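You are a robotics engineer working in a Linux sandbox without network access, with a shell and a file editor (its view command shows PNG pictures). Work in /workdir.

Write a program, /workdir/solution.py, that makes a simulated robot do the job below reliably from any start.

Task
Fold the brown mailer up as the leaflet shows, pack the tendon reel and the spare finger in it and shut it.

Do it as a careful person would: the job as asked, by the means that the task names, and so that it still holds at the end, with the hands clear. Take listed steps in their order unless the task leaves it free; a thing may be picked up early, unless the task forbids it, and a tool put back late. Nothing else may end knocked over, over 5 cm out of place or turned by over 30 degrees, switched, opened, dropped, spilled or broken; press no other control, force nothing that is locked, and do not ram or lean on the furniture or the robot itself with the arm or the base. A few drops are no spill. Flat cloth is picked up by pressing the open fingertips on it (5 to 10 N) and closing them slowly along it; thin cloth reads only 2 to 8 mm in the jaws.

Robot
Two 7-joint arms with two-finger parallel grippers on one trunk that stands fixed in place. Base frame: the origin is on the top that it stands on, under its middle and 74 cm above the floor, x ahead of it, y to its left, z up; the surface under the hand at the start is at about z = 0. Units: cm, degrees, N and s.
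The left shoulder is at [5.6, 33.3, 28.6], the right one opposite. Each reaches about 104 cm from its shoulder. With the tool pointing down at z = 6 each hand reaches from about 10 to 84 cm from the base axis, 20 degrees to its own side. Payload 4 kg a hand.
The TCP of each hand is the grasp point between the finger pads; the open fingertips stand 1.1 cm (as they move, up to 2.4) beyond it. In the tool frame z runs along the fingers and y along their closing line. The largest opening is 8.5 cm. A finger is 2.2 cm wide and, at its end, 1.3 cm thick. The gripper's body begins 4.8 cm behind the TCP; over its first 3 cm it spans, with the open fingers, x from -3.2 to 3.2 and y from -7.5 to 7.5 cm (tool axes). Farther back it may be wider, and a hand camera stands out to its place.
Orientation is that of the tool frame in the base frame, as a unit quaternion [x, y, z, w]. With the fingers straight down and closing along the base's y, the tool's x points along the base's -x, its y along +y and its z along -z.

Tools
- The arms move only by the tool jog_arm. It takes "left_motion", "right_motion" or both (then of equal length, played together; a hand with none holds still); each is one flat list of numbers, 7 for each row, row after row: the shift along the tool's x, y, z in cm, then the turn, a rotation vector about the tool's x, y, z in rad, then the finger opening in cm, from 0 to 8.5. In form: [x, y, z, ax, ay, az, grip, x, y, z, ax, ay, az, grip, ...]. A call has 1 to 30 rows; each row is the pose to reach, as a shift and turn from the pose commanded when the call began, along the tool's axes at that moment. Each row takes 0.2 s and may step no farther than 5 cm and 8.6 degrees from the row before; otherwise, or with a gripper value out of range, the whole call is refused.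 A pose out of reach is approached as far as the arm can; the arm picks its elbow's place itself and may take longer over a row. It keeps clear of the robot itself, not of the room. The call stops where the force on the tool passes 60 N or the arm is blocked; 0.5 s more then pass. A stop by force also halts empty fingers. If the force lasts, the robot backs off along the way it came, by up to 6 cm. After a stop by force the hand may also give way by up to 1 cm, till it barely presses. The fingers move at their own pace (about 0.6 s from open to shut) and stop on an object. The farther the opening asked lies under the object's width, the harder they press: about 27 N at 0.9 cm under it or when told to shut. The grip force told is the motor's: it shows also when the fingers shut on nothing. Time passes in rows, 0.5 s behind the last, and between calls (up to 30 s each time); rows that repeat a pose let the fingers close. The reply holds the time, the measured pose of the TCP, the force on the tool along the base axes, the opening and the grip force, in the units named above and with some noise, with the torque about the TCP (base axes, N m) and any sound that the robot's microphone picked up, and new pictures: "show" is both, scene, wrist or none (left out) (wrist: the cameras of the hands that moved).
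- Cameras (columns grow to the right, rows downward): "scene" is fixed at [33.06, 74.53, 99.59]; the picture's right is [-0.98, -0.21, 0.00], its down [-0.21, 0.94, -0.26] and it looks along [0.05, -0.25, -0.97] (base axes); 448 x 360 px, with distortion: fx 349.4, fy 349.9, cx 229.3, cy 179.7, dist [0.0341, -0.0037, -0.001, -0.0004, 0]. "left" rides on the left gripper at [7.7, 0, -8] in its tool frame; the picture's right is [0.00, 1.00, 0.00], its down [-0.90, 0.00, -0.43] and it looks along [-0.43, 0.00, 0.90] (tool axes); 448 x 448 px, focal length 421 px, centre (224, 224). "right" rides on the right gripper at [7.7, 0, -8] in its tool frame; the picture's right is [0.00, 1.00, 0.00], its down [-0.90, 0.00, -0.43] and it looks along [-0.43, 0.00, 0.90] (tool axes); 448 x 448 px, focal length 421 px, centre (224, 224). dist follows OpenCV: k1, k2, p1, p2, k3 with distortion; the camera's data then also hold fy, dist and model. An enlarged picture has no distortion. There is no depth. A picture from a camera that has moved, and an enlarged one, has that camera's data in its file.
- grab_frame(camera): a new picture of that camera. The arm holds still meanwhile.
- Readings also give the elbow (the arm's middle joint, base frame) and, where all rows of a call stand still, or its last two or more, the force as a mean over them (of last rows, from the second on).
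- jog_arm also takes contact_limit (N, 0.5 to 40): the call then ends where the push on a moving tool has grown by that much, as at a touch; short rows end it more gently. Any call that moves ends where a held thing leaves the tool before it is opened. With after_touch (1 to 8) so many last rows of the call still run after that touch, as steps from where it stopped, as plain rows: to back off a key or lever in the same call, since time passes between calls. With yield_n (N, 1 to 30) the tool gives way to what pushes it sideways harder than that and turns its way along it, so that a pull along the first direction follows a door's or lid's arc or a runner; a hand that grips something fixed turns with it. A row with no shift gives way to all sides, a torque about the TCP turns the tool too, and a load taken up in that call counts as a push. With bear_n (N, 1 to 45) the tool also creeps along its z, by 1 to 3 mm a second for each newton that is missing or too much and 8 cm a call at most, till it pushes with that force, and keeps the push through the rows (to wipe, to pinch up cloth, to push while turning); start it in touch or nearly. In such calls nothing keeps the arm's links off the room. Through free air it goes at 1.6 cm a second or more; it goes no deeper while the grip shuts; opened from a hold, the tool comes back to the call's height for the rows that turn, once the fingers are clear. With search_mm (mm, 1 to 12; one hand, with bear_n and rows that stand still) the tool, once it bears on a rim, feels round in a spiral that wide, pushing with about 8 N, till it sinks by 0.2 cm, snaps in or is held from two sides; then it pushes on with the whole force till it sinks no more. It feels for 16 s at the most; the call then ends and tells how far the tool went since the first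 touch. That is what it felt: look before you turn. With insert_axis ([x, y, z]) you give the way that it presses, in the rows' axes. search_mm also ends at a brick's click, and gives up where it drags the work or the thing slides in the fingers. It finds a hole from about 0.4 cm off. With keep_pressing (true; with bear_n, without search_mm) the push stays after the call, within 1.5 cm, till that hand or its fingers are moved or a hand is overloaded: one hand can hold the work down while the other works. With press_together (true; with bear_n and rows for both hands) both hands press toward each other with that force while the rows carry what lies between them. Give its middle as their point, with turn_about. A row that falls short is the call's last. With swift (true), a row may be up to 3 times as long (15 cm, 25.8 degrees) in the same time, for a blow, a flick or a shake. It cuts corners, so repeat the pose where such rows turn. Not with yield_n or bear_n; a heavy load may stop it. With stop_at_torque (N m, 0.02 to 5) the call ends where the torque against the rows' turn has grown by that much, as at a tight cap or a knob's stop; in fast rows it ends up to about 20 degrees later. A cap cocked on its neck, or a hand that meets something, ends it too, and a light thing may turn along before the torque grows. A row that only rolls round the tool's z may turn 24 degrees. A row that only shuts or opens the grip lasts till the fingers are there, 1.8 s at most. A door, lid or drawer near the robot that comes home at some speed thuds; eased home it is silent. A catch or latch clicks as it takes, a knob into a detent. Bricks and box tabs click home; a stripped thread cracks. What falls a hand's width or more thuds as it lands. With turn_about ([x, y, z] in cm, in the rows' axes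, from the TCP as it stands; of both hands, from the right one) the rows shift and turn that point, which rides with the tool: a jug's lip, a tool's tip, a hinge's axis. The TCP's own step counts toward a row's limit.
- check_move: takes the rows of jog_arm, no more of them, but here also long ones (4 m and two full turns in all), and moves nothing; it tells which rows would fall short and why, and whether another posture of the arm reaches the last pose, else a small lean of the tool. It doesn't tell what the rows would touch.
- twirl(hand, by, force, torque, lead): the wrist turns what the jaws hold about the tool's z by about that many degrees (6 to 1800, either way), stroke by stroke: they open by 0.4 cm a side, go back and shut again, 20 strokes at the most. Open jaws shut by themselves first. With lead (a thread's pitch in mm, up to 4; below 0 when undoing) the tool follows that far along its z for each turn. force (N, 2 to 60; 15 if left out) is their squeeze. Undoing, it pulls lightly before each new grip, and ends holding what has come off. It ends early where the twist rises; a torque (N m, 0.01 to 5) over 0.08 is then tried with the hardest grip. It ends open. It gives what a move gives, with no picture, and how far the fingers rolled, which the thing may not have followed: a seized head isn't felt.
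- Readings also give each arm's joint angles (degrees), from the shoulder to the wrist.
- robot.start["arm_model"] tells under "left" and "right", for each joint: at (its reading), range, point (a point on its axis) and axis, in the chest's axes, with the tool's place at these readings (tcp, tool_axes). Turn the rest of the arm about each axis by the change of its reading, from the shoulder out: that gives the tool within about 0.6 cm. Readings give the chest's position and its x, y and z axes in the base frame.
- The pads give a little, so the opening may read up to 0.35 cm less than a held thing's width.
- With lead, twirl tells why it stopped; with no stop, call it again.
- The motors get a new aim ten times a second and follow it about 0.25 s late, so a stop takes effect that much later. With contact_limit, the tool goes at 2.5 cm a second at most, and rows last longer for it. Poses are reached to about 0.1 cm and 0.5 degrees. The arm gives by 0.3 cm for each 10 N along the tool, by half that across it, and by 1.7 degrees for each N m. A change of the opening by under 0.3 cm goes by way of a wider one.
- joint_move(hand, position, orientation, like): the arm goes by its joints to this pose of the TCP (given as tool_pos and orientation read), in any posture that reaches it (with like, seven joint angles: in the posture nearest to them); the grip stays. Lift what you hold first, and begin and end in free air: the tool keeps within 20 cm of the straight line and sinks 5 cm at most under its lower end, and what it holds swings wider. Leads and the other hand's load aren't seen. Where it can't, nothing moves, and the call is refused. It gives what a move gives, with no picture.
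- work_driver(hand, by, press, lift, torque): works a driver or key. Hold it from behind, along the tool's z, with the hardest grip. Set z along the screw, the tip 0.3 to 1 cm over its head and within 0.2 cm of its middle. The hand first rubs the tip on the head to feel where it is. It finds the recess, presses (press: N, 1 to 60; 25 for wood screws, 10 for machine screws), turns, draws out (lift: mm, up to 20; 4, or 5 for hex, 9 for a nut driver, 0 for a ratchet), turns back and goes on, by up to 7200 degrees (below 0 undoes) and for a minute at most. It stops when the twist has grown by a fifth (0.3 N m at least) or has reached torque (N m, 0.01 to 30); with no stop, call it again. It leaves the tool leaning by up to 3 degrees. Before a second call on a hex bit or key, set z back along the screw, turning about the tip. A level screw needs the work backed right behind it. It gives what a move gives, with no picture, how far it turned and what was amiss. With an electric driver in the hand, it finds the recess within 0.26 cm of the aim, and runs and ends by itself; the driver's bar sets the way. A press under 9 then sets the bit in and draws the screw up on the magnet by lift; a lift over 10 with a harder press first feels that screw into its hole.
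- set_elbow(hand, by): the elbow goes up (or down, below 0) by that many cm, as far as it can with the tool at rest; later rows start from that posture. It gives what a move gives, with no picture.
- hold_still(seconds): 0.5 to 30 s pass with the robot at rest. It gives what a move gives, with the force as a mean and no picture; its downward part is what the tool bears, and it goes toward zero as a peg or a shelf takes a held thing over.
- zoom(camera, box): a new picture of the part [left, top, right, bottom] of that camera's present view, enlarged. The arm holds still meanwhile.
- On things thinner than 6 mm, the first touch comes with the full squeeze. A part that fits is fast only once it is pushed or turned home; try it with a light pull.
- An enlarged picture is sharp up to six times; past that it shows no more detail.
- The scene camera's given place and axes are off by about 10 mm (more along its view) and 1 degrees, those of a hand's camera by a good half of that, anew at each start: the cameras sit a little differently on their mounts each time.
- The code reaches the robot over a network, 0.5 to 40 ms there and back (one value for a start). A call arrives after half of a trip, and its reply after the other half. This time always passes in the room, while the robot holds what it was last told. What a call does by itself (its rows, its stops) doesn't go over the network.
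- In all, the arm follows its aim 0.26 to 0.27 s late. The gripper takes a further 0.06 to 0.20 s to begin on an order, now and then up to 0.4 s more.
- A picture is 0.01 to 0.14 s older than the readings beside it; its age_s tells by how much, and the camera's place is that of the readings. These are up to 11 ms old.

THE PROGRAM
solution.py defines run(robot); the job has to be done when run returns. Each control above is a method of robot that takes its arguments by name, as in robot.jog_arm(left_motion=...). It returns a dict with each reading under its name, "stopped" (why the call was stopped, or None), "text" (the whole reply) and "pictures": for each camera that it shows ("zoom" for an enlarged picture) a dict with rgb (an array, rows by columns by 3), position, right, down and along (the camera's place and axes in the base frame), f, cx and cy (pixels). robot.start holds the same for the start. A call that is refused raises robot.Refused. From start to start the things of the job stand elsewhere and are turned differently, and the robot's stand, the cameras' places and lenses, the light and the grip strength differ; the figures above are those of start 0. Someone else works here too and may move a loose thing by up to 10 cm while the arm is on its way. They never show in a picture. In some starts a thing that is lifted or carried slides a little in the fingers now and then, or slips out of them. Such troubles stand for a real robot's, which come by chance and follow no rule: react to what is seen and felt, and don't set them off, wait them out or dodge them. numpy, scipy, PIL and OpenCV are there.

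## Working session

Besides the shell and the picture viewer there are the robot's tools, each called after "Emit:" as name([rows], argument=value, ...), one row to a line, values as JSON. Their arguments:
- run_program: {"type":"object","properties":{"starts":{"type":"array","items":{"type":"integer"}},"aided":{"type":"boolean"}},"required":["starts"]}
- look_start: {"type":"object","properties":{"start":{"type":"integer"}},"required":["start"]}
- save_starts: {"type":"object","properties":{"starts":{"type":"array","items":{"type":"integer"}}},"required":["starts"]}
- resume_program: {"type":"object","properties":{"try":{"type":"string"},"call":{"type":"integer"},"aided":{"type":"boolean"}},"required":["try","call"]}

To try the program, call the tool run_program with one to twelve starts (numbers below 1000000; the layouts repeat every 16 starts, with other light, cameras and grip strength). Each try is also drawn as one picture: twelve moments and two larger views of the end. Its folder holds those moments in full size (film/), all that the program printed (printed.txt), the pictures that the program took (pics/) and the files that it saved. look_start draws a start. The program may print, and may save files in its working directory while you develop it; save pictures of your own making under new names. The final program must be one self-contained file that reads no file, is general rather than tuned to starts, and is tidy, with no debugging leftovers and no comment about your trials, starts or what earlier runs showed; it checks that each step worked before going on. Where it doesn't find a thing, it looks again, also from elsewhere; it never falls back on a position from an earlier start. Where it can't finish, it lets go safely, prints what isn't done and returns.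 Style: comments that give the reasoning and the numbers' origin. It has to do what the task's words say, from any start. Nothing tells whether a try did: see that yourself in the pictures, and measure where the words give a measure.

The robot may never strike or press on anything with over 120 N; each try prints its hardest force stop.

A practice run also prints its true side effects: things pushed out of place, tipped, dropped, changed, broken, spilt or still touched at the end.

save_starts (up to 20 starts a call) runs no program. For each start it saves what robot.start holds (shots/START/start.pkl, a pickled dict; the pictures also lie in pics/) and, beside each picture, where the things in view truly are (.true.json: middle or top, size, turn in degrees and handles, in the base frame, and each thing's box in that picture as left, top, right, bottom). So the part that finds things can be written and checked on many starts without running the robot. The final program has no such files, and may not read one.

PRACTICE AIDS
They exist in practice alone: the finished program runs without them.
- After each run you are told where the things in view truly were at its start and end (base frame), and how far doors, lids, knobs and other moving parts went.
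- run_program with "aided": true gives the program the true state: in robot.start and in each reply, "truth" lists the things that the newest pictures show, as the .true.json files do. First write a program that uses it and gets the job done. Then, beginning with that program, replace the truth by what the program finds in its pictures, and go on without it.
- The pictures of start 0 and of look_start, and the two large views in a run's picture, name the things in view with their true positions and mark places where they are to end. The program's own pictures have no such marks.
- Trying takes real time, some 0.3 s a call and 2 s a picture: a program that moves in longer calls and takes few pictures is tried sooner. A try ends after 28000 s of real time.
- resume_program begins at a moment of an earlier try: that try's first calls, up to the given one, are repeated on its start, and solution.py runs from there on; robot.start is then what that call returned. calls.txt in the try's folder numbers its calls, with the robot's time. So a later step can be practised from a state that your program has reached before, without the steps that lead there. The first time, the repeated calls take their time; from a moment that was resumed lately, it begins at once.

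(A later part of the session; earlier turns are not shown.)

Emit:
run_program(starts=[32,33,34,35,36,37,38,39,40,41,42,43], aided=true)

```text
start 32: the program ran to its end; ended at 1121 s after 343 calls; force stops 0; side effects: none; picture: runs/074_start32/film.png
truly, at the start (base frame, cm): brown mailer middle [23.5, 43.9, 0.1], turned -108.0 degrees; tendon reel middle [57.8, 48.8, 0.9], turned 62.0 degrees; brown mailer inside top [23.8, 43.8, 0.3], turned -108.0 degrees; spare finger middle [43.0, 64.9, 1.0], turned -116.0 degrees; lid middle [68.6, 75.7, 27.4], turned -135.0 degrees; silica gel jar middle [68.6, 75.7, 21.9], turned -135.0 degrees; brown mailer left lid wing middle [42.0, 48.3, 0.1], turned to 0.0 degrees (shut 90.0, open 0.0); brown mailer left back ear middle [34.4, 51.5, 0.1], turned to 0.0 degrees (shut 90.0, open 0.0); brown mailer left inner wall middle [29.2, 61.3, 0.1], turned to -0.0 degrees (shut 90.0, open 0.0); brown mailer left wall top middle [28.2, 58.2, 0.1], turned to -0.0 degrees (shut 90.0, open 0.0); brown mailer left outer wall middle [27.2, 55.1, 0.1], turned to -0.0 degrees (shut 90.0, open 0.0); brown mailer lid middle [38.8, 38.8, 0.1], turned to -0.0 degrees (shut 90.0, open 0.0); brown mailer tuck flap middle [46.1, 36.4, 0.1], turned to -0.0 degrees (shut 90.0, open 0.0); brown mailer back wall middle [31.2, 41.3, 0.1], turned to -0.0 degrees (shut 90.0, open 0.0); brown mailer left front ear middle [19.2, 56.6, 0.1], turned to -0.0 degrees (shut 90.0, open 0.0); leaflet middle [61.1, 22.2, 13.3], turned -132.0 degrees
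truly, at the end (base frame, cm): brown mailer middle [24.8, 45.9, 0.1], turned -108.0 degrees; brown mailer inside top [25.1, 45.8, 0.3], turned -108.0 degrees; spare finger middle [43.0, 64.9, 1.0], turned -116.0 degrees; brown mailer tuck flap middle [37.5, 41.7, 15.5], turned to 0.2 degrees (shut 90.0, open 0.0); brown mailer left lid wing middle [35.7, 52.8, 9.9], turned to 0.2 degrees (shut 90.0, open 0.0); brown mailer lid middle [32.6, 43.3, 9.8], turned to -45.7 degrees (shut 90.0, open 0.0); brown mailer right lid wing middle [29.5, 33.9, 9.9], turned to 0.1 degrees (shut 90.0, open 0.0); brown mailer right inner wall middle [19.1, 28.5, 0.1], turned to 0.1 degrees (shut 90.0, open 0.0); brown mailer left back ear middle [34.1, 53.3, 3.1], turned to -46.0 degrees (shut 90.0, open 0.0); brown mailer right wall top middle [20.1, 31.6, 0.1], turned to -0.1 degrees (shut 90.0, open 0.0); brown mailer back wall middle [29.5, 44.3, 3.2], turned to 92.9 degrees (shut 90.0, open 0.0); lid middle [68.6, 75.7, 27.4], turned -135.0 degrees; brown mailer right back ear middle [27.9, 34.4, 3.1], turned to -46.0 degrees (shut 90.0, open 0.0); silica gel jar middle [68.6, 75.7, 21.9], turned -135.0 degrees; brown mailer right outer wall middle [21.1, 34.7, 0.1], turned to -0.0 degrees (shut 90.0, open 0.0); brown mailer right front ear middle [13.9, 38.2, 0.6], turned to 0.0 degrees (shut 90.0, open 0.0)
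truly, parts that move: brown mailer left lid wing turns from 90 (shut) to 0 (open) degrees: 0 at the start, 0 to 0.2 on the way, 0.2 at the end; brown mailer left back ear turns from 90 (shut) to 0 (open) degrees: 0 at the start, -80.3 to 0.3 on the way, -46 at the end; brown mailer left inner wall turns from 90 (shut) to 0 (open) degrees: -0 at the start, -0 to -0 on the way, -0 at the end; brown mailer left wall top turns from 90 (shut) to 0 (open) degrees: -0 at the start, -0 to -0 on the way, 0 at the end; brown mailer left outer wall turns from 90 (shut) to 0 (open) degrees: -0 at the start, -0 to 0.1 on the way, 0 at the end; brown mailer lid turns from 90 (shut) to 0 (open) degrees: -0 at the start, -81.5 to 51.1 on the way, -45.7 at the end; brown mailer tuck flap turns from 90 (shut) to 0 (open) degrees: -0 at the start, -1.5 to 7.8 on the way, 0.2 at the end; brown mailer back wall turns from 90 (shut) to 0 (open) degrees: -0 at the start, -0.2 to 167.4 on the way, 92.9 at the end
Giving up: it failed time and again. Not done: fold in the left back ear; fold in the left front ear; fold in

start 33: the program ran to its end; ended at 1606 s after 506 calls; force stops 0; side effects: none; picture: runs/074_start33/film.png
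truly, at the start (base frame, cm): brown mailer middle [24.4, 38.9, 0.1], turned -125.0 degrees; tendon reel middle [54.5, 49.3, 0.9], turned 73.0 degrees; brown mailer inside top [24.7, 38.7, 0.3], turned -125.0 degrees; spare finger middle [43.5, 65.4, 1.0], turned -147.0 degrees; lid middle [68.6, 75.7, 27.4], turned -135.0 degrees; silica gel jar middle [68.6, 75.7, 21.9], turned -135.0 degrees; brown mailer left inner wall middle [34.9, 53.9, 0.1], turned to -0.0 degrees (shut 90.0, open 0.0); leaflet middle [57.0, 15.4, 13.3], turned -140.0 degrees; brown mailer left wall top middle [33.0, 51.3, 0.1], turned to -0.0 degrees (shut 90.0, open 0.0); brown mailer left outer wall middle [31.1, 48.5, 0.1], turned to -0.0 degrees (shut 90.0, open 0.0); brown mailer left back ear middle [37.0, 43.1, 0.1], turned to 0.0 degrees (shut 90.0, open 0.0); brown mailer left front ear middle [24.0, 52.2, 0.1], turned to -0.0 degrees (shut 90.0, open 0.0); brown mailer right lid wing middle [31.9, 21.5, 0.1], turned to 0.0 degrees (shut 90.0, open 0.0); brown mailer left lid wing middle [43.4, 37.8, 0.1], turned to 0.0 degrees (shut 90.0, open 0.0); brown mailer tuck flap middle [43.9, 25.2, 0.1], turned to -0.0 degrees (shut 90.0, open 0.0); brown mailer right back ear middle [24.8, 25.6, 0.1], turned to 0.0 degrees (shut 90.0, open 0.0)
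truly, at the end (base frame, cm): brown mailer middle [32.0, 32.6, 0.1], turned -123.0 degrees; tendon reel middle [54.5, 49.3, 0.9], turned 73.0 degrees; brown mailer inside top [32.4, 32.4, 0.3], turned -123.0 degrees; spare finger middle [43.5, 65.4, 1.0], turned -147.0 degrees; brown mailer tuck flap middle [45.1, 24.0, 14.1], turned to -0.0 degrees (shut 90.0, open 0.0); brown mailer left front ear middle [33.5, 42.1, 3.6], turned to 81.2 degrees (shut 90.0, open 0.0); brown mailer left lid wing middle [45.6, 35.6, 9.3], turned to 0.1 degrees (shut 90.0, open 0.0); brown mailer lid middle [40.2, 27.3, 9.3], turned to -44.1 degrees (shut 90.0, open 0.0); brown mailer right lid wing middle [34.7, 18.9, 9.3], turned to 0.0 degrees (shut 90.0, open 0.0); brown mailer left back ear middle [39.5, 38.1, 3.2], turned to 83.2 degrees (shut 90.0, open 0.0); brown mailer front wall middle [26.9, 35.9, 2.9], turned to 70.3 degrees (shut 90.0, open 0.0); brown mailer left outer wall middle [38.5, 42.4, 0.1], turned to 0.3 degrees (shut 90.0, open 0.0); brown mailer left wall top middle [40.3, 45.2, 0.2], turned to -0.0 degrees (shut 90.0, open 0.0); brown mailer left inner wall middle [42.0, 47.9, 0.2], turned to -0.0 degrees (shut 90.0, open 0.0); brown mailer right inner wall middle [26.7, 24.4, 6.3], turned to 72.3 degrees (shut 90.0, open 0.0); brown mailer back wall middle [36.6, 29.6, 3.1], turned to 83.2 degrees (shut 90.0, open 0.0)
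truly, parts that move: brown mailer left inner wall turns from 90 (shut) to 0 (open) degrees: -0 at the start, -0 to -0 on the way, -0 at the end; brown mailer left wall top turns from 90 (shut) to 0 (open) degrees: -0 at the start, -0 to 0.1 on the way, -0 at the end; brown mailer left outer wall turns from 90 (shut) to 0 (open) degrees: -0 at the start, -0 to 4.8 on the way, 0.3 at the end; brown mailer left back ear turns from 90 (shut) to 0 (open) degrees: 0 at the start, -80.3 to 132.1 on the way, 83.2 at the end; brown mailer left front ear turns from 90 (shut) to 0 (open) degrees: -0 at the start, -1.2 to 82.1 on the way, 81.2 at the end; brown mailer right lid wing turns from 90 (shut) to 0 (open) degrees: 0 at the start, 0 to 0.1 on the way, 0 at the end; brown mailer left lid wing turns from 90 (shut) to 0 (open) degrees: 0 at the start, 0 to 0.3 on the way, 0.1 at the end; brown mailer tuck flap turns from 90 (shut) to 0 (open) degrees: -0 at the start, -1.3 to 7.8 on the way, -0 at the end
Giving up: it failed time and again. Not done: roll in and lock the right side; raise the left side; roll in a

start 34: the program ran to its end; ended at 1033 s after 355 calls; force stops 0; side effects: none; picture: runs/074_start34/film.png
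truly, at the start (base frame, cm): brown mailer middle [27.5, 43.4, 0.1], turned -108.0 degrees; tendon reel middle [49.2, 59.3, 0.9], turned 172.0 degrees; brown mailer inside top [27.9, 43.3, 0.3], turned -108.0 degrees; spare finger middle [38.3, 64.7, 1.0], turned -44.0 degrees; silica gel jar middle [68.6, 75.7, 21.9], turned -135.0 degrees; brown mailer left inner wall middle [33.2, 60.8, 0.1], turned to -0.0 degrees (shut 90.0, open 0.0); brown mailer left wall top middle [32.2, 57.7, 0.1], turned to -0.0 degrees (shut 90.0, open 0.0); brown mailer left back ear middle [38.4, 51.0, 0.1], turned to 0.0 degrees (shut 90.0, open 0.0); leaflet middle [57.6, 15.3, 13.3], turned -138.0 degrees; brown mailer left lid wing middle [46.0, 47.8, 0.1], turned to 0.0 degrees (shut 90.0, open 0.0); brown mailer left outer wall middle [31.2, 54.6, 0.1], turned to -0.0 degrees (shut 90.0, open 0.0); brown mailer left front ear middle [23.2, 56.0, 0.1], turned to -0.0 degrees (shut 90.0, open 0.0); brown mailer back wall middle [35.3, 40.9, 0.1], turned to -0.0 degrees (shut 90.0, open 0.0); brown mailer lid middle [42.9, 38.4, 0.1], turned to -0.0 degrees (shut 90.0, open 0.0); desiccant pot middle [75.7, 85.6, 17.8], turned -135.0 degrees; brown mailer right lid wing middle [39.8, 28.9, 0.1], turned to 0.0 degrees (shut 90.0, open 0.0)
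truly, at the end (base frame, cm): brown mailer middle [28.3, 43.6, 0.1], turned -107.0 degrees; tendon reel middle [49.2, 59.3, 0.9], turned 172.0 degrees; brown mailer inside top [28.7, 43.5, 0.3], turned -107.0 degrees; spare finger middle [38.3, 64.7, 1.0], turned -44.0 degrees; brown mailer tuck flap middle [46.2, 38.2, 11.9], turned to 1.3 degrees (shut 90.0, open 0.0); brown mailer right lid wing middle [38.9, 30.0, 5.9], turned to 0.0 degrees (shut 90.0, open 0.0); brown mailer lid middle [41.7, 39.6, 5.9], turned to 34.8 degrees (shut 90.0, open 0.0); brown mailer left lid wing middle [44.6, 49.1, 5.9], turned to 0.0 degrees (shut 90.0, open 0.0); brown mailer right back ear middle [32.8, 31.1, 1.0], turned to 0.1 degrees (shut 90.0, open 0.0); brown mailer right front ear middle [19.4, 35.2, 2.8], turned to -0.6 degrees (shut 90.0, open 0.0); brown mailer right wall top middle [24.0, 29.2, 0.1], turned to -0.1 degrees (shut 90.0, open 0.0); brown mailer right outer wall middle [24.9, 32.3, 0.1], turned to 0.0 degrees (shut 90.0, open 0.0); brown mailer right inner wall middle [23.1, 26.1, 0.1], turned to 0.1 degrees (shut 90.0, open 0.0); brown mailer back wall middle [36.0, 41.3, 1.0], turned to 17.2 degrees (shut 90.0, open 0.0); brown mailer front wall middle [22.5, 45.4, 2.9], turned to 69.9 degrees (shut 90.0, open 0.0); brown mailer left back ear middle [39.0, 51.5, 1.0], turned to 0.1 degrees (shut 90.0, open 0.0)
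truly, parts that move: brown mailer left inner wall turns from 90 (shut) to 0 (open) degrees: -0 at the start, -0 to -0 on the way, -0 at the end; brown mailer left wall top turns from 90 (shut) to 0 (open) degrees: -0 at the start, -0 to -0 on the way, -0 at the end; brown mailer left back ear turns from 90 (shut) to 0 (open) degrees: 0 at the start, 0 to 0.2 on the way, 0.1 at the end; brown mailer left lid wing turns from 90 (shut) to 0 (open) degrees: 0 at the start, 0 to 0.1 on the way, 0 at the end; brown mailer left outer wall turns from 90 (shut) to 0 (open) degrees: -0 at the start, -0 to 0.2 on the way, 0.1 at the end; brown mailer left front ear turns from 90 (shut) to 0 (open) degrees: -0 at the start, -1 to -0 on the way, -0.6 at the end; brown mailer back wall turns from 90 (shut) to 0 (open) degrees: -0 at the start, -0.1 to 48.7 on the way, 17.2 at the end; brown mailer lid turns from 90 (shut) to 0 (open) degrees: -0 at the start, -0 to 72.9 on the way, 34.8 at the end
Giving up: it failed time and again. Not done: raise the back wall; set the back wall upright; fold in the lef

start 35: the simulator could not run this start; take another

start 36: the program ran to its end; ended at 1594 s after 509 calls; force stops 0; side effects: none; picture: runs/074_start36/film.png
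truly, at the start (base frame, cm): brown mailer middle [29.5, 40.4, 0.1], turned 173.0 degrees; tendon reel middle [62.4, 61.5, 0.9], turned -93.0 degrees; brown mailer inside top [29.4, 40.0, 0.3], turned 173.0 degrees; spare finger middle [40.8, 59.9, 1.0], turned 36.0 degrees; brown mailer tuck flap middle [26.6, 16.7, 0.1], turned to -0.0 degrees (shut 90.0, open 0.0); brown mailer left front ear middle [41.0, 47.0, 0.1], turned to -0.0 degrees (shut 90.0, open 0.0); brown mailer left lid wing middle [37.4, 23.1, 0.1], turned to 0.0 degrees (shut 90.0, open 0.0); brown mailer left wall top middle [44.4, 38.6, 0.1], turned to -0.0 degrees (shut 90.0, open 0.0); brown mailer left inner wall middle [47.6, 38.2, 0.1], turned to -0.0 degrees (shut 90.0, open 0.0); brown mailer left outer wall middle [41.1, 38.9, 0.1], turned to -0.0 degrees (shut 90.0, open 0.0); brown mailer lid middle [27.5, 24.3, 0.1], turned to -0.0 degrees (shut 90.0, open 0.0); brown mailer front wall middle [30.4, 48.4, 0.1], turned to 0.0 degrees (shut 90.0, open 0.0); leaflet middle [68.4, 30.8, 13.3], turned -134.0 degrees; brown mailer left back ear middle [39.1, 31.1, 0.1], turned to 0.0 degrees (shut 90.0, open 0.0); brown mailer back wall middle [28.5, 32.3, 0.1], turned to -0.0 degrees (shut 90.0, open 0.0); brown mailer right lid wing middle [17.6, 25.5, 0.1], turned to 0.0 degrees (shut 90.0, open 0.0)
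truly, at the end (base frame, cm): brown mailer middle [37.0, 11.7, 0.1], turned 83.0 degrees; brown mailer right wall top middle [38.0, 20.1, 6.2], turned to 84.5 degrees (shut 90.0, open 0.0); brown mailer left wall top middle [36.1, 3.4, 6.2], turned to 83.7 degrees (shut 90.0, open 0.0); brown mailer right front ear middle [41.2, 19.8, 3.2], turned to 89.4 degrees (shut 90.0, open 0.0); brown mailer lid middle [37.0, 11.7, 6.2], turned to 88.7 degrees (shut 90.0, open 0.0); brown mailer right lid wing middle [37.9, 19.1, 4.0], turned to 97.9 degrees (shut 90.0, open 0.0); brown mailer right inner wall middle [38.0, 19.8, 3.3], turned to 94.8 degrees (shut 90.0, open 0.0); brown mailer right outer wall middle [38.1, 20.4, 3.2], turned to 89.6 degrees (shut 90.0, open 0.0); brown mailer tuck flap middle [42.0, 11.2, 3.5], turned to 90.3 degrees (shut 90.0, open 0.0); brown mailer front wall middle [42.5, 11.1, 3.1], turned to 83.1 degrees (shut 90.0, open 0.0); brown mailer left lid wing middle [36.2, 4.4, 4.0], turned to 97.9 degrees (shut 90.0, open 0.0); brown mailer left front ear middle [39.3, 3.0, 3.2], turned to 89.4 degrees (shut 90.0, open 0.0); leaflet middle [68.4, 30.8, 13.3], turned -134.0 degrees; brown mailer left inner wall middle [36.1, 3.7, 3.3], turned to 95.6 degrees (shut 90.0, open 0.0); brown mailer left outer wall middle [36.0, 3.1, 3.2], turned to 89.6 degrees (shut 90.0, open 0.0); brown mailer back wall middle [32.0, 12.3, 3.2], turned to 91.3 degrees (shut 90.0, open 0.0)
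truly, parts that move: brown mailer tuck flap turns from 90 (shut) to 0 (open) degrees: -0 at the start, -3.4 to 110.2 on the way, 90.3 at the end; brown mailer left front ear turns from 90 (shut) to 0 (open) degrees: -0 at the start, -0.9 to 90 on the way, 89.4 at the end; brown mailer left lid wing turns from 90 (shut) to 0 (open) degrees: 0 at the start, -4 to 172 on the way, 97.9 at the end; brown mailer left wall top turns from 90 (shut) to 0 (open) degrees: -0 at the start, -1.2 to 100.4 on the way, 83.7 at the end; brown mailer left inner wall turns from 90 (shut) to 0 (open) degrees: -0 at the start, -0 to 97.3 on the way, 95.6 at the end; brown mailer left outer wall turns from 90 (shut) to 0 (open) degrees: -0 at the start, -0.3 to 90.4 on the way, 89.6 at the end; brown mailer lid turns from 90 (shut) to 0 (open) degrees: -0 at the start, -76.2 to 88.9 on the way, 88.7 at the end; brown mailer front wall turns from 90 (shut) to 0 (open) degrees: 0 at the start, 0 to 92.4 on the way, 83.1 at the end
The mailer is folded, packed and shut.

start 37: the program did not end by itself; ended at 34 s after 28 calls; force stops 0; side effects: none; picture: runs/074_start37/film.png
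truly, at the start (base frame, cm): brown mailer middle [28.1, 37.4, 0.1], turned 152.0 degrees; tendon reel middle [47.4, 46.3, 0.9], turned 112.0 degrees; brown mailer inside top [27.9, 37.0, 0.3], turned 152.0 degrees; spare finger middle [35.7, 58.2, 1.0], turned -154.0 degrees; leaflet middle [45.4, 5.0, 13.3], turned -139.0 degrees; lid middle [61.5, 68.6, 27.4], turned -135.0 degrees; silica gel jar middle [61.5, 68.6, 21.9], turned -135.0 degrees; brown mailer left lid wing middle [29.3, 18.4, 0.1], turned to 0.0 degrees (shut 90.0, open 0.0); brown mailer left front ear middle [41.3, 39.5, 0.1], turned to -0.0 degrees (shut 90.0, open 0.0); brown mailer left back ear middle [33.8, 25.3, 0.1], turned to 0.0 degrees (shut 90.0, open 0.0); brown mailer front wall middle [31.9, 44.5, 0.1], turned to 0.0 degrees (shut 90.0, open 0.0); brown mailer tuck flap middle [17.0, 16.3, 0.1], turned to -0.0 degrees (shut 90.0, open 0.0); brown mailer lid middle [20.6, 23.0, 0.1], turned to -0.0 degrees (shut 90.0, open 0.0); brown mailer left inner wall middle [44.3, 28.8, 0.1], turned to -0.0 degrees (shut 90.0, open 0.0); brown mailer left outer wall middle [38.5, 31.9, 0.1], turned to -0.0 degrees (shut 90.0, open 0.0); brown mailer left wall top middle [41.4, 30.3, 0.1], turned to -0.0 degrees (shut 90.0, open 0.0)
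truly, at the end (base frame, cm): brown mailer middle [28.1, 37.4, 0.1], turned 152.0 degrees; tendon reel middle [47.4, 46.3, 0.9], turned 112.0 degrees; brown mailer inside top [27.9, 37.0, 0.3], turned 152.0 degrees; spare finger middle [35.7, 58.2, 1.0], turned -154.0 degrees; lid middle [61.5, 68.6, 27.4], turned -135.0 degrees; leaflet middle [45.4, 5.0, 13.3], turned -139.0 degrees; silica gel jar middle [61.5, 68.6, 21.9], turned -135.0 degrees; brown mailer left front ear middle [41.3, 39.5, 0.1], turned to -0.0 degrees (shut 90.0, open 0.0); brown mailer left outer wall middle [38.5, 31.9, 0.1], turned to -0.0 degrees (shut 90.0, open 0.0); brown mailer left wall top middle [41.4, 30.3, 0.1], turned to -0.0 degrees (shut 90.0, open 0.0); brown mailer front wall middle [31.9, 44.5, 0.1], turned to 0.0 degrees (shut 90.0, open 0.0)
truly, parts that move: brown mailer left lid wing turns from 90 (shut) to 0 (open) degrees: 0 at the start, 0 to 0 on the way, 0 at the end; brown mailer left front ear turns from 90 (shut) to 0 (open) degrees: -0 at the start, -0 to -0 on the way, -0 at the end; brown mailer left back ear turns from 90 (shut) to 0 (open) degrees: 0 at the start, 0 to 0 on the way, 0 at the end; brown mailer front wall turns from 90 (shut) to 0 (open) degrees: 0 at the start, 0 to 0 on the way, 0 at the end; brown mailer tuck flap turns from 90 (shut) to 0 (open) degrees: -0 at the start, -0 to -0 on the way, -0 at the end; brown mailer lid turns from 90 (shut) to 0 (open) degrees: -0 at the start, -0 to -0 on the way, -0 at the end; brown mailer left inner wall turns from 90 (shut) to 0 (open) degrees: -0 at the start, -0 to -0 on the way, -0 at the end; brown mailer left outer wall turns from 90 (shut) to 0 (open) degrees: -0 at the start, -0 to -0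 on the way, -0 at the end

start 38: the simulator could not run this start; take another

start 39: the program ran to its end; ended at 2054 s after 667 calls; force stops 0; side effects: none; picture: runs/074_start39/film.png
truly, at the start (base frame, cm): brown mailer middle [27.7, 42.6, 0.1], turned -152.0 degrees; tendon reel middle [55.9, 53.7, 0.9], turned -5.0 degrees; brown mailer inside top [27.9, 42.2, 0.3], turned -152.0 degrees; spare finger middle [44.3, 64.1, 1.0], turned 22.0 degrees; brown mailer left front ear middle [33.4, 54.6, 0.1], turned to -0.0 degrees (shut 90.0, open 0.0); brown mailer left inner wall middle [43.9, 51.1, 0.1], turned to -0.0 degrees (shut 90.0, open 0.0); brown mailer left wall top middle [41.0, 49.6, 0.1], turned to -0.0 degrees (shut 90.0, open 0.0); brown mailer left outer wall middle [38.1, 48.1, 0.1], turned to -0.0 degrees (shut 90.0, open 0.0); leaflet middle [58.0, 20.4, 13.3], turned -123.0 degrees; brown mailer tuck flap middle [38.8, 21.5, 0.1], turned to -0.0 degrees (shut 90.0, open 0.0); brown mailer front wall middle [23.9, 49.8, 0.1], turned to 0.0 degrees (shut 90.0, open 0.0); brown mailer left back ear middle [40.8, 40.5, 0.1], turned to 0.0 degrees (shut 90.0, open 0.0); brown mailer right lid wing middle [26.4, 23.6, 0.1], turned to 0.0 degrees (shut 90.0, open 0.0); brown mailer lid middle [35.2, 28.3, 0.1], turned to -0.0 degrees (shut 90.0, open 0.0); brown mailer back wall middle [31.5, 35.4, 0.1], turned to -0.0 degrees (shut 90.0, open 0.0); brown mailer left lid wing middle [44.0, 32.9, 0.1], turned to 0.0 degrees (shut 90.0, open 0.0)
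truly, at the end (base frame, cm): brown mailer middle [19.8, 51.6, 0.1], turned 137.0 degrees; tendon reel middle [18.4, 51.7, 1.1], turned 72.0 degrees; brown mailer tuck flap middle [23.6, 55.8, 10.8], turned to 58.3 degrees (shut 90.0, open 0.0); brown mailer lid middle [19.1, 50.9, 9.1], turned to 53.6 degrees (shut 90.0, open 0.0); brown mailer front wall middle [23.2, 55.3, 3.1], turned to 91.3 degrees (shut 90.0, open 0.0); brown mailer left lid wing middle [25.5, 46.9, 7.3], turned to 97.1 degrees (shut 90.0, open 0.0); brown mailer right lid wing middle [14.6, 57.0, 7.3], turned to 97.0 degrees (shut 90.0, open 0.0); leaflet middle [58.0, 20.4, 13.3], turned -123.0 degrees; brown mailer left wall top middle [26.0, 45.9, 6.2], turned to 92.9 degrees (shut 90.0, open 0.0); brown mailer right wall top middle [13.5, 57.3, 6.2], turned to 92.1 degrees (shut 90.0, open 0.0); brown mailer left outer wall middle [26.2, 45.7, 3.2], turned to 89.6 degrees (shut 90.0, open 0.0); brown mailer left inner wall middle [25.7, 46.1, 3.2], turned to 86.4 degrees (shut 90.0, open 0.0); brown mailer right inner wall middle [13.8, 57.1, 3.2], turned to 87.2 degrees (shut 90.0, open 0.0); brown mailer right outer wall middle [13.3, 57.5, 3.2], turned to 89.6 degrees (shut 90.0, open 0.0); brown mailer back wall middle [16.3, 47.9, 3.2], turned to 91.3 degrees (shut 90.0, open 0.0)
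truly, parts that move: brown mailer left front ear turns from 90 (shut) to 0 (open) degrees: -0 at the start, -1 to 91.1 on the way, 89.5 at the end; brown mailer left inner wall turns from 90 (shut) to 0 (open) degrees: -0 at the start, -0 to 107.6 on the way, 86.4 at the end; brown mailer left wall top turns from 90 (shut) to 0 (open) degrees: -0 at the start, -0 to 100.7 on the way, 92.9 at the end; brown mailer left outer wall turns from 90 (shut) to 0 (open) degrees: -0 at the start, -0 to 90.4 on the way, 89.6 at the end; brown mailer tuck flap turns from 90 (shut) to 0 (open) degrees: -0 at the start, -0.6 to 103.5 on the way, 58.3 at the end; brown mailer front wall turns from 90 (shut) to 0 (open) degrees: 0 at the start, 0 to 91.3 on the way, 91.3 at the end; brown mailer left back ear turns from 90 (shut) to 0 (open) degrees: 0 at the start, -80.3 to 137.1 on the way, 89.5 at the end; brown mailer right lid wing turns from 90 (shut) to 0 (open) degrees: 0 at the start, -4.6 to 172 on the way, 97 at the end
Giving up: it failed time and again. Not done: shut the lid

start 40: the program ran to its end; ended at 1419 s after 454 calls; force stops 0; side effects: none; picture: runs/074_start40/film.png
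truly, at the start (base frame, cm): brown mailer middle [21.5, 45.5, 0.1], turned -120.0 degrees; tendon reel middle [47.4, 50.9, 0.9], turned -120.0 degrees; brown mailer inside top [21.9, 45.3, 0.3], turned -120.0 degrees; spare finger middle [42.9, 65.3, 1.0], turned 176.0 degrees; lid middle [65.1, 72.1, 27.4], turned -135.0 degrees; silica gel jar middle [65.1, 72.1, 21.9], turned -135.0 degrees; leaflet middle [51.0, 6.7, 13.3], turned -138.0 degrees; brown mailer left inner wall middle [30.6, 61.4, 0.1], turned to -0.0 degrees (shut 90.0, open 0.0); brown mailer left wall top middle [29.0, 58.6, 0.1], turned to -0.0 degrees (shut 90.0, open 0.0); brown mailer left back ear middle [33.8, 50.8, 0.1], turned to 0.0 degrees (shut 90.0, open 0.0); brown mailer left lid wing middle [40.5, 46.1, 0.1], turned to 0.0 degrees (shut 90.0, open 0.0); brown mailer left outer wall middle [27.4, 55.7, 0.1], turned to -0.0 degrees (shut 90.0, open 0.0); brown mailer left front ear middle [19.9, 58.8, 0.1], turned to -0.0 degrees (shut 90.0, open 0.0); brown mailer back wall middle [28.6, 41.5, 0.1], turned to -0.0 degrees (shut 90.0, open 0.0); brown mailer lid middle [35.5, 37.5, 0.1], turned to -0.0 degrees (shut 90.0, open 0.0); desiccant pot middle [72.1, 82.0, 17.8], turned -135.0 degrees
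truly, at the end (base frame, cm): brown mailer middle [27.0, 13.3, 0.1], turned -1.0 degrees; brown mailer left wall top middle [18.6, 13.3, 6.2], turned to 83.3 degrees (shut 90.0, open 0.0); brown mailer right wall top middle [35.5, 13.2, 6.2], turned to 82.8 degrees (shut 90.0, open 0.0); brown mailer left front ear middle [18.6, 10.2, 3.2], turned to 89.4 degrees (shut 90.0, open 0.0); brown mailer left lid wing middle [19.6, 13.3, 4.0], turned to 97.6 degrees (shut 90.0, open 0.0); brown mailer left inner wall middle [18.9, 13.3, 3.3], turned to 96.0 degrees (shut 90.0, open 0.0); brown mailer left outer wall middle [18.3, 13.3, 3.2], turned to 89.6 degrees (shut 90.0, open 0.0); brown mailer lid middle [27.0, 13.3, 6.2], turned to 88.9 degrees (shut 90.0, open 0.0); brown mailer tuck flap middle [27.0, 8.3, 3.5], turned to 90.3 degrees (shut 90.0, open 0.0); leaflet middle [51.0, 6.7, 13.3], turned -138.0 degrees; brown mailer right front ear middle [35.4, 10.0, 3.2], turned to 89.4 degrees (shut 90.0, open 0.0); brown mailer front wall middle [27.0, 7.8, 3.1], turned to 84.4 degrees (shut 90.0, open 0.0); brown mailer right lid wing middle [34.4, 13.2, 3.9], turned to 97.8 degrees (shut 90.0, open 0.0); brown mailer right inner wall middle [35.1, 13.2, 3.3], turned to 96.5 degrees (shut 90.0, open 0.0); brown mailer right outer wall middle [35.8, 13.2, 3.2], turned to 89.6 degrees (shut 90.0, open 0.0); brown mailer back wall middle [27.1, 18.3, 3.2], turned to 91.3 degrees (shut 90.0, open 0.0)
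truly, parts that move: brown mailer left inner wall turns from 90 (shut) to 0 (open) degrees: -0 at the start, -0 to 108.8 on the way, 96 at the end; brown mailer left wall top turns from 90 (shut) to 0 (open) degrees: -0 at the start, -0 to 92.2 on the way, 83.3 at the end; brown mailer left back ear turns from 90 (shut) to 0 (open) degrees: 0 at the start, -80.3 to 134.8 on the way, 89.5 at the end; brown mailer left lid wing turns from 90 (shut) to 0 (open) degrees: 0 at the start, -7.6 to 172 on the way, 97.6 at the end; brown mailer left outer wall turns from 90 (shut) to 0 (open) degrees: -0 at the start, -0 to 90.4 on the way, 89.6 at the end; brown mailer left front ear turns from 90 (shut) to 0 (open) degrees: -0 at the start, -0.8 to 90 on the way, 89.4 at the end; brown mailer back wall turns from 90 (shut) to 0 (open) degrees: -0 at the start, -0.3 to 166.9 on the way, 91.3 at the end; brown mailer lid turns from 90 (shut) to 0 (open) degrees: -0 at the start, -79.7 to 89 on the way, 88.9 at the end
The mailer is folded, packed and shut.

start 41: the program ran to its end; ended at 1801 s after 560 calls; force stops 0; side effects: wh spare finger on the floor; wh tendon reel on the floor; picture: runs/074_start41/film.png
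truly, at the start (base frame, cm): brown mailer middle [26.4, 39.6, 0.1], turned -158.0 degrees; tendon reel middle [55.7, 57.7, 0.9], turned -153.0 degrees; brown mailer inside top [26.6, 39.2, 0.3], turned -158.0 degrees; spare finger middle [52.3, 42.0, 1.0], turned 34.0 degrees; brown mailer tuck flap middle [35.5, 17.5, 0.1], turned to -0.0 degrees (shut 90.0, open 0.0); brown mailer left front ear middle [33.3, 51.0, 0.1], turned to -0.0 degrees (shut 90.0, open 0.0); brown mailer left inner wall middle [43.4, 46.5, 0.1], turned to -0.0 degrees (shut 90.0, open 0.0); brown mailer left wall top middle [40.4, 45.3, 0.1], turned to -0.0 degrees (shut 90.0, open 0.0); leaflet middle [59.7, 15.3, 13.3], turned -138.0 degrees; brown mailer left outer wall middle [37.3, 44.0, 0.1], turned to -0.0 degrees (shut 90.0, open 0.0); lid middle [68.6, 75.7, 27.4], turned -135.0 degrees; silica gel jar middle [68.6, 75.7, 21.9], turned -135.0 degrees; brown mailer lid middle [32.6, 24.6, 0.1], turned to -0.0 degrees (shut 90.0, open 0.0); brown mailer right lid wing middle [23.4, 20.8, 0.1], turned to 0.0 degrees (shut 90.0, open 0.0); brown mailer front wall middle [23.4, 47.1, 0.1], turned to 0.0 degrees (shut 90.0, open 0.0); brown mailer left back ear middle [39.3, 36.2, 0.1], turned to 0.0 degrees (shut 90.0, open 0.0)
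truly, at the end (base frame, cm): brown mailer middle [32.8, 67.6, -66.0], turned -148.0 degrees; brown mailer inside top [32.6, 67.9, -65.9], turned -148.0 degrees; leaflet middle [59.7, 15.3, 13.3], turned -138.0 degrees
truly, parts that move: brown mailer tuck flap turns from 90 (shut) to 0 (open) degrees: -0 at the start, -1.4 to 70.3 on the way, 33.6 at the end; brown mailer left front ear turns from 90 (shut) to 0 (open) degrees: -0 at the start, -0.9 to 90 on the way, 89.4 at the end; brown mailer left inner wall turns from 90 (shut) to 0 (open) degrees: -0 at the start, -0.1 to 102.7 on the way, 93.6 at the end; brown mailer left wall top turns from 90 (shut) to 0 (open) degrees: -0 at the start, -0.1 to 91 on the way, 85.7 at the end; brown mailer left outer wall turns from 90 (shut) to 0 (open) degrees: -0 at the start, -0 to 90.4 on the way, 89.5 at the end; brown mailer lid turns from 90 (shut) to 0 (open) degrees: -0 at the start, -80.9 to 45.4 on the way, -52.3 at the end; brown mailer right lid wing turns from 90 (shut) to 0 (open) degrees: 0 at the start, -5.1 to 172 on the way, 97.4 at the end; brown mailer front wall turns from 90 (shut) to 0 (open) degrees: 0 at the start, 0 to 91 on the way, 90 at the end
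Giving up: the mailer was not found again. Not done: bend the tuck flap; shut the lid

start 42: the simulator could not run this start; take another

start 43: the program ran to its end; ended at 1886 s after 527 calls; force stops 0; side effects: none; picture: runs/074_start43/film.png
truly, at the start (base frame, cm): brown mailer middle [24.4, 33.0, 0.1], turned -64.0 degrees; tendon reel middle [29.9, 56.1, 0.9], turned 11.0 degrees; brown mailer inside top [24.7, 33.2, 0.3], turned -64.0 degrees; spare finger middle [46.9, 53.6, 1.0], turned -49.0 degrees; leaflet middle [47.5, 7.9, 13.3], turned -124.0 degrees; silica gel jar middle [61.5, 68.6, 21.9], turned -135.0 degrees; brown mailer right inner wall middle [32.5, 16.7, 0.1], turned to -0.0 degrees (shut 90.0, open 0.0); brown mailer left lid wing middle [34.5, 49.2, 0.1], turned to 0.0 degrees (shut 90.0, open 0.0); brown mailer right wall top middle [31.1, 19.5, 0.1], turned to -0.0 degrees (shut 90.0, open 0.0); brown mailer tuck flap middle [45.7, 43.6, 0.1], turned to -0.0 degrees (shut 90.0, open 0.0); brown mailer left back ear middle [26.8, 46.1, 0.1], turned to 0.0 degrees (shut 90.0, open 0.0); brown mailer right outer wall middle [29.6, 22.5, 0.1], turned to -0.0 degrees (shut 90.0, open 0.0); desiccant pot middle [68.6, 78.5, 17.8], turned -135.0 degrees; brown mailer lid middle [38.9, 40.2, 0.1], turned to -0.0 degrees (shut 90.0, open 0.0); brown mailer right front ear middle [22.0, 19.9, 0.1], turned to -0.0 degrees (shut 90.0, open 0.0); brown mailer right back ear middle [36.3, 27.0, 0.1], turned to 0.0 degrees (shut 90.0, open 0.0)
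truly, at the end (base frame, cm): brown mailer middle [32.5, 25.7, 0.1], turned 63.0 degrees; tendon reel middle [31.5, 27.1, 1.1], turned -47.0 degrees; brown mailer inside top [32.1, 25.9, 0.3], turned 63.0 degrees; spare finger middle [46.9, 53.6, 1.0], turned -49.0 degrees; brown mailer left lid wing middle [19.4, 21.3, 9.4], turned to 0.0 degrees (shut 90.0, open 0.0); brown mailer tuck flap middle [18.8, 32.8, 14.4], turned to -0.3 degrees (shut 90.0, open 0.0); brown mailer left wall top middle [28.6, 18.2, 6.2], turned to 83.1 degrees (shut 90.0, open 0.0); brown mailer lid middle [24.0, 30.1, 9.4], turned to -43.5 degrees (shut 90.0, open 0.0); brown mailer right lid wing middle [28.5, 39.0, 9.4], turned to 0.0 degrees (shut 90.0, open 0.0); brown mailer left back ear middle [25.8, 19.7, 3.2], turned to 89.4 degrees (shut 90.0, open 0.0); brown mailer left outer wall middle [28.5, 18.0, 3.2], turned to 89.6 degrees (shut 90.0, open 0.0); brown mailer left inner wall middle [28.8, 18.5, 3.3], turned to 96.1 degrees (shut 90.0, open 0.0); brown mailer right wall top middle [36.3, 33.2, 6.2], turned to 84.6 degrees (shut 90.0, open 0.0); brown mailer right outer wall middle [36.5, 33.5, 3.2], turned to 89.5 degrees (shut 90.0, open 0.0); brown mailer right back ear middle [33.5, 34.7, 3.2], turned to 89.4 degrees (shut 90.0, open 0.0); brown mailer back wall middle [27.6, 28.2, 3.2], turned to 84.1 degrees (shut 90.0, open 0.0)
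truly, parts that move: brown mailer right inner wall turns from 90 (shut) to 0 (open) degrees: -0 at the start, -0 to 105.7 on the way, 94.7 at the end; brown mailer left lid wing turns from 90 (shut) to 0 (open) degrees: 0 at the start, 0 to 0.1 on the way, 0 at the end; brown mailer right wall top turns from 90 (shut) to 0 (open) degrees: -0 at the start, -1 to 90.8 on the way, 84.6 at the end; brown mailer tuck flap turns from 90 (shut) to 0 (open) degrees: -0 at the start, -1.6 to 7.9 on the way, -0.3 at the end; brown mailer left back ear turns from 90 (shut) to 0 (open) degrees: 0 at the start, -80.3 to 130.9 on the way, 89.4 at the end; brown mailer right outer wall turns from 90 (shut) to 0 (open) degrees: -0 at the start, -0.2 to 90.3 on the way, 89.5 at the end; brown mailer lid turns from 90 (shut) to 0 (open) degrees: -0 at the start, -80.2 to 48.2 on the way, -43.5 at the end; brown mailer right front ear turns from 90 (shut) to 0 (open) degrees: -0 at the start, -1 to 89.8 on the way, 89.4 at the end
Giving up: it failed time and again. Not done: pack the spare finger; bend the left lid wing; bend the right l
```

```bash
cd /workdir; free -m; for s in 32 33 34 36 37 39 40 41 43; do echo "#### $s: $(tail -1 runs/074_start$s/log.txt | cut -c1-60)"; grep "TROUBLE\|NOT DONE\|==" runs/074_start$s/log.txt | sed 's/^ *[0-9]*s c[0-9]* *//; s/\[.*//' | awk '/==/{s=$0; next} /TROUBLE/{t=$0; next} {print s, t; t=""}' | uniq -c | cut -c1-130; done; tail -3 runs/074_start37/log.txt; cat runs/074_start37/printed.txt | tail -5; ls runs | tail -14
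```

```text
               total        used        free      shared  buff/cache   available
Mem:            3987         275        3807          13          55        3711
Swap:              0           0           0
#### 32: 1120s c342 end [3548s, cpu 247] lwing=0 lbe=-46 liw=-0 lwt=0
      1 == 0 raise the front wall  TROUBLE the edge kept slipping off the finger
     10 == 3 fold in the left back ear  TROUBLE the jaws did not shut on the card
#### 33: 1606s c505 end [5982s, cpu 216] liw=-0 lwt=-0 low=0 lbe=83 l
     10 == 8 roll in and lock the right side  
#### 34: 1032s c354 end [3521s, cpu 165] liw=-0 lwt=-0 lbe=0 lwing=0 
     10 == 1 raise the back wall  
#### 36: 1593s c508 end [5380s, cpu 248] tf=90 lfe=89 lwing=98 lwt=84
#### 37: 
#### 39: 2053s c666 end [6480s, cpu 328] lfe=90 liw=86 lwt=93 low=90 
      1 == 10 roll in and lock the left side  
      6 == 16 shut the lid  
      2 == 16 shut the lid  TROUBLE the card has been moved
      1 == 16 shut the lid  TROUBLE the jaws did not shut on the card
#### 40: 1418s c453 end [4964s, cpu 220] liw=96 lwt=83 lbe=90 lwing=9
      1 == 14 bend the right lid wing  TROUBLE a finger met the card too early
#### 41: 1800s c559 end [5777s, cpu 312] tf=34 lfe=89 liw=94 lwt=86 l
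      1 == 11 pack the tendon reel  TROUBLE the card has been moved
      1 == 11 pack the tendon reel  TROUBLE the spare finger was not found
      2 == 15 bend the tuck flap  TROUBLE out of reach
#### 43: 1886s c526 end [5883s, cpu 562] riw=95 lwing=0 rwt=85 tf=-0 
      2 == 5 fold in the right back ear  TROUBLE the tendon reel was not found
     10 == 12 pack the spare finger  TROUBLE no place where the hands can do it
072_start31
073_start24
074_start32
074_start33
074_start34
074_start35
074_start36
074_start37
074_start38
074_start39
074_start40
074_start41
074_start42
074_start43
```

```bash
cd /workdir; ls runs | tail -20; wc -l src/*.py; cat lg; cat build
```

```text
071_start24
071_start25
071_start26
071_start27
071_start30
071_start31
072_start31
073_start24
074_start32
074_start33
074_start34
074_start35
074_start36
074_start37
074_start38
074_start39
074_start40
074_start41
074_start42
074_start43
   305 src/a_core.py
   617 src/b_strokes.py
   405 src/c_plan.py
   130 src/d_arms.py
   423 src/e_views.py
   231 src/f_looking.py
   525 src/g_job.py
  2636 total
#!/bin/sh
# ./lg runs/X [from step] : short log
awk -v k="${2:-0}" '/== [0-9]+ /{for(i=1;i<=NF;i++)if($i=="=="){s=$(i+1)}} s>=k' $1/log.txt | grep -v "held thing left\|PRINT Trying\|NOT DONE" | sed 's/  */ /g; s/\[ /[/g; s/; the commanded pose.*//' | cut -c1-${3:-150}
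#!/bin/sh
# ./build [FLAG=value ...] [dev/xN.py] : src parts + development logging (+ experiment);  ./build final : the program alone
if [ "$1" = final ]; then cat src/[a-g]_*.py > solution.py
else { cat src/[a-g]_*.py; for a in "$@"; do case "$a" in dev/x*.py) ;; *.py) cat "$a";; *) echo "$a";; esac; done; cat dev/log.py; for a in "$@"; do case "$a" in dev/x*.py) cat "$a";; esac; done; } > solution.py; fi
python -m py_compile solution.py
```

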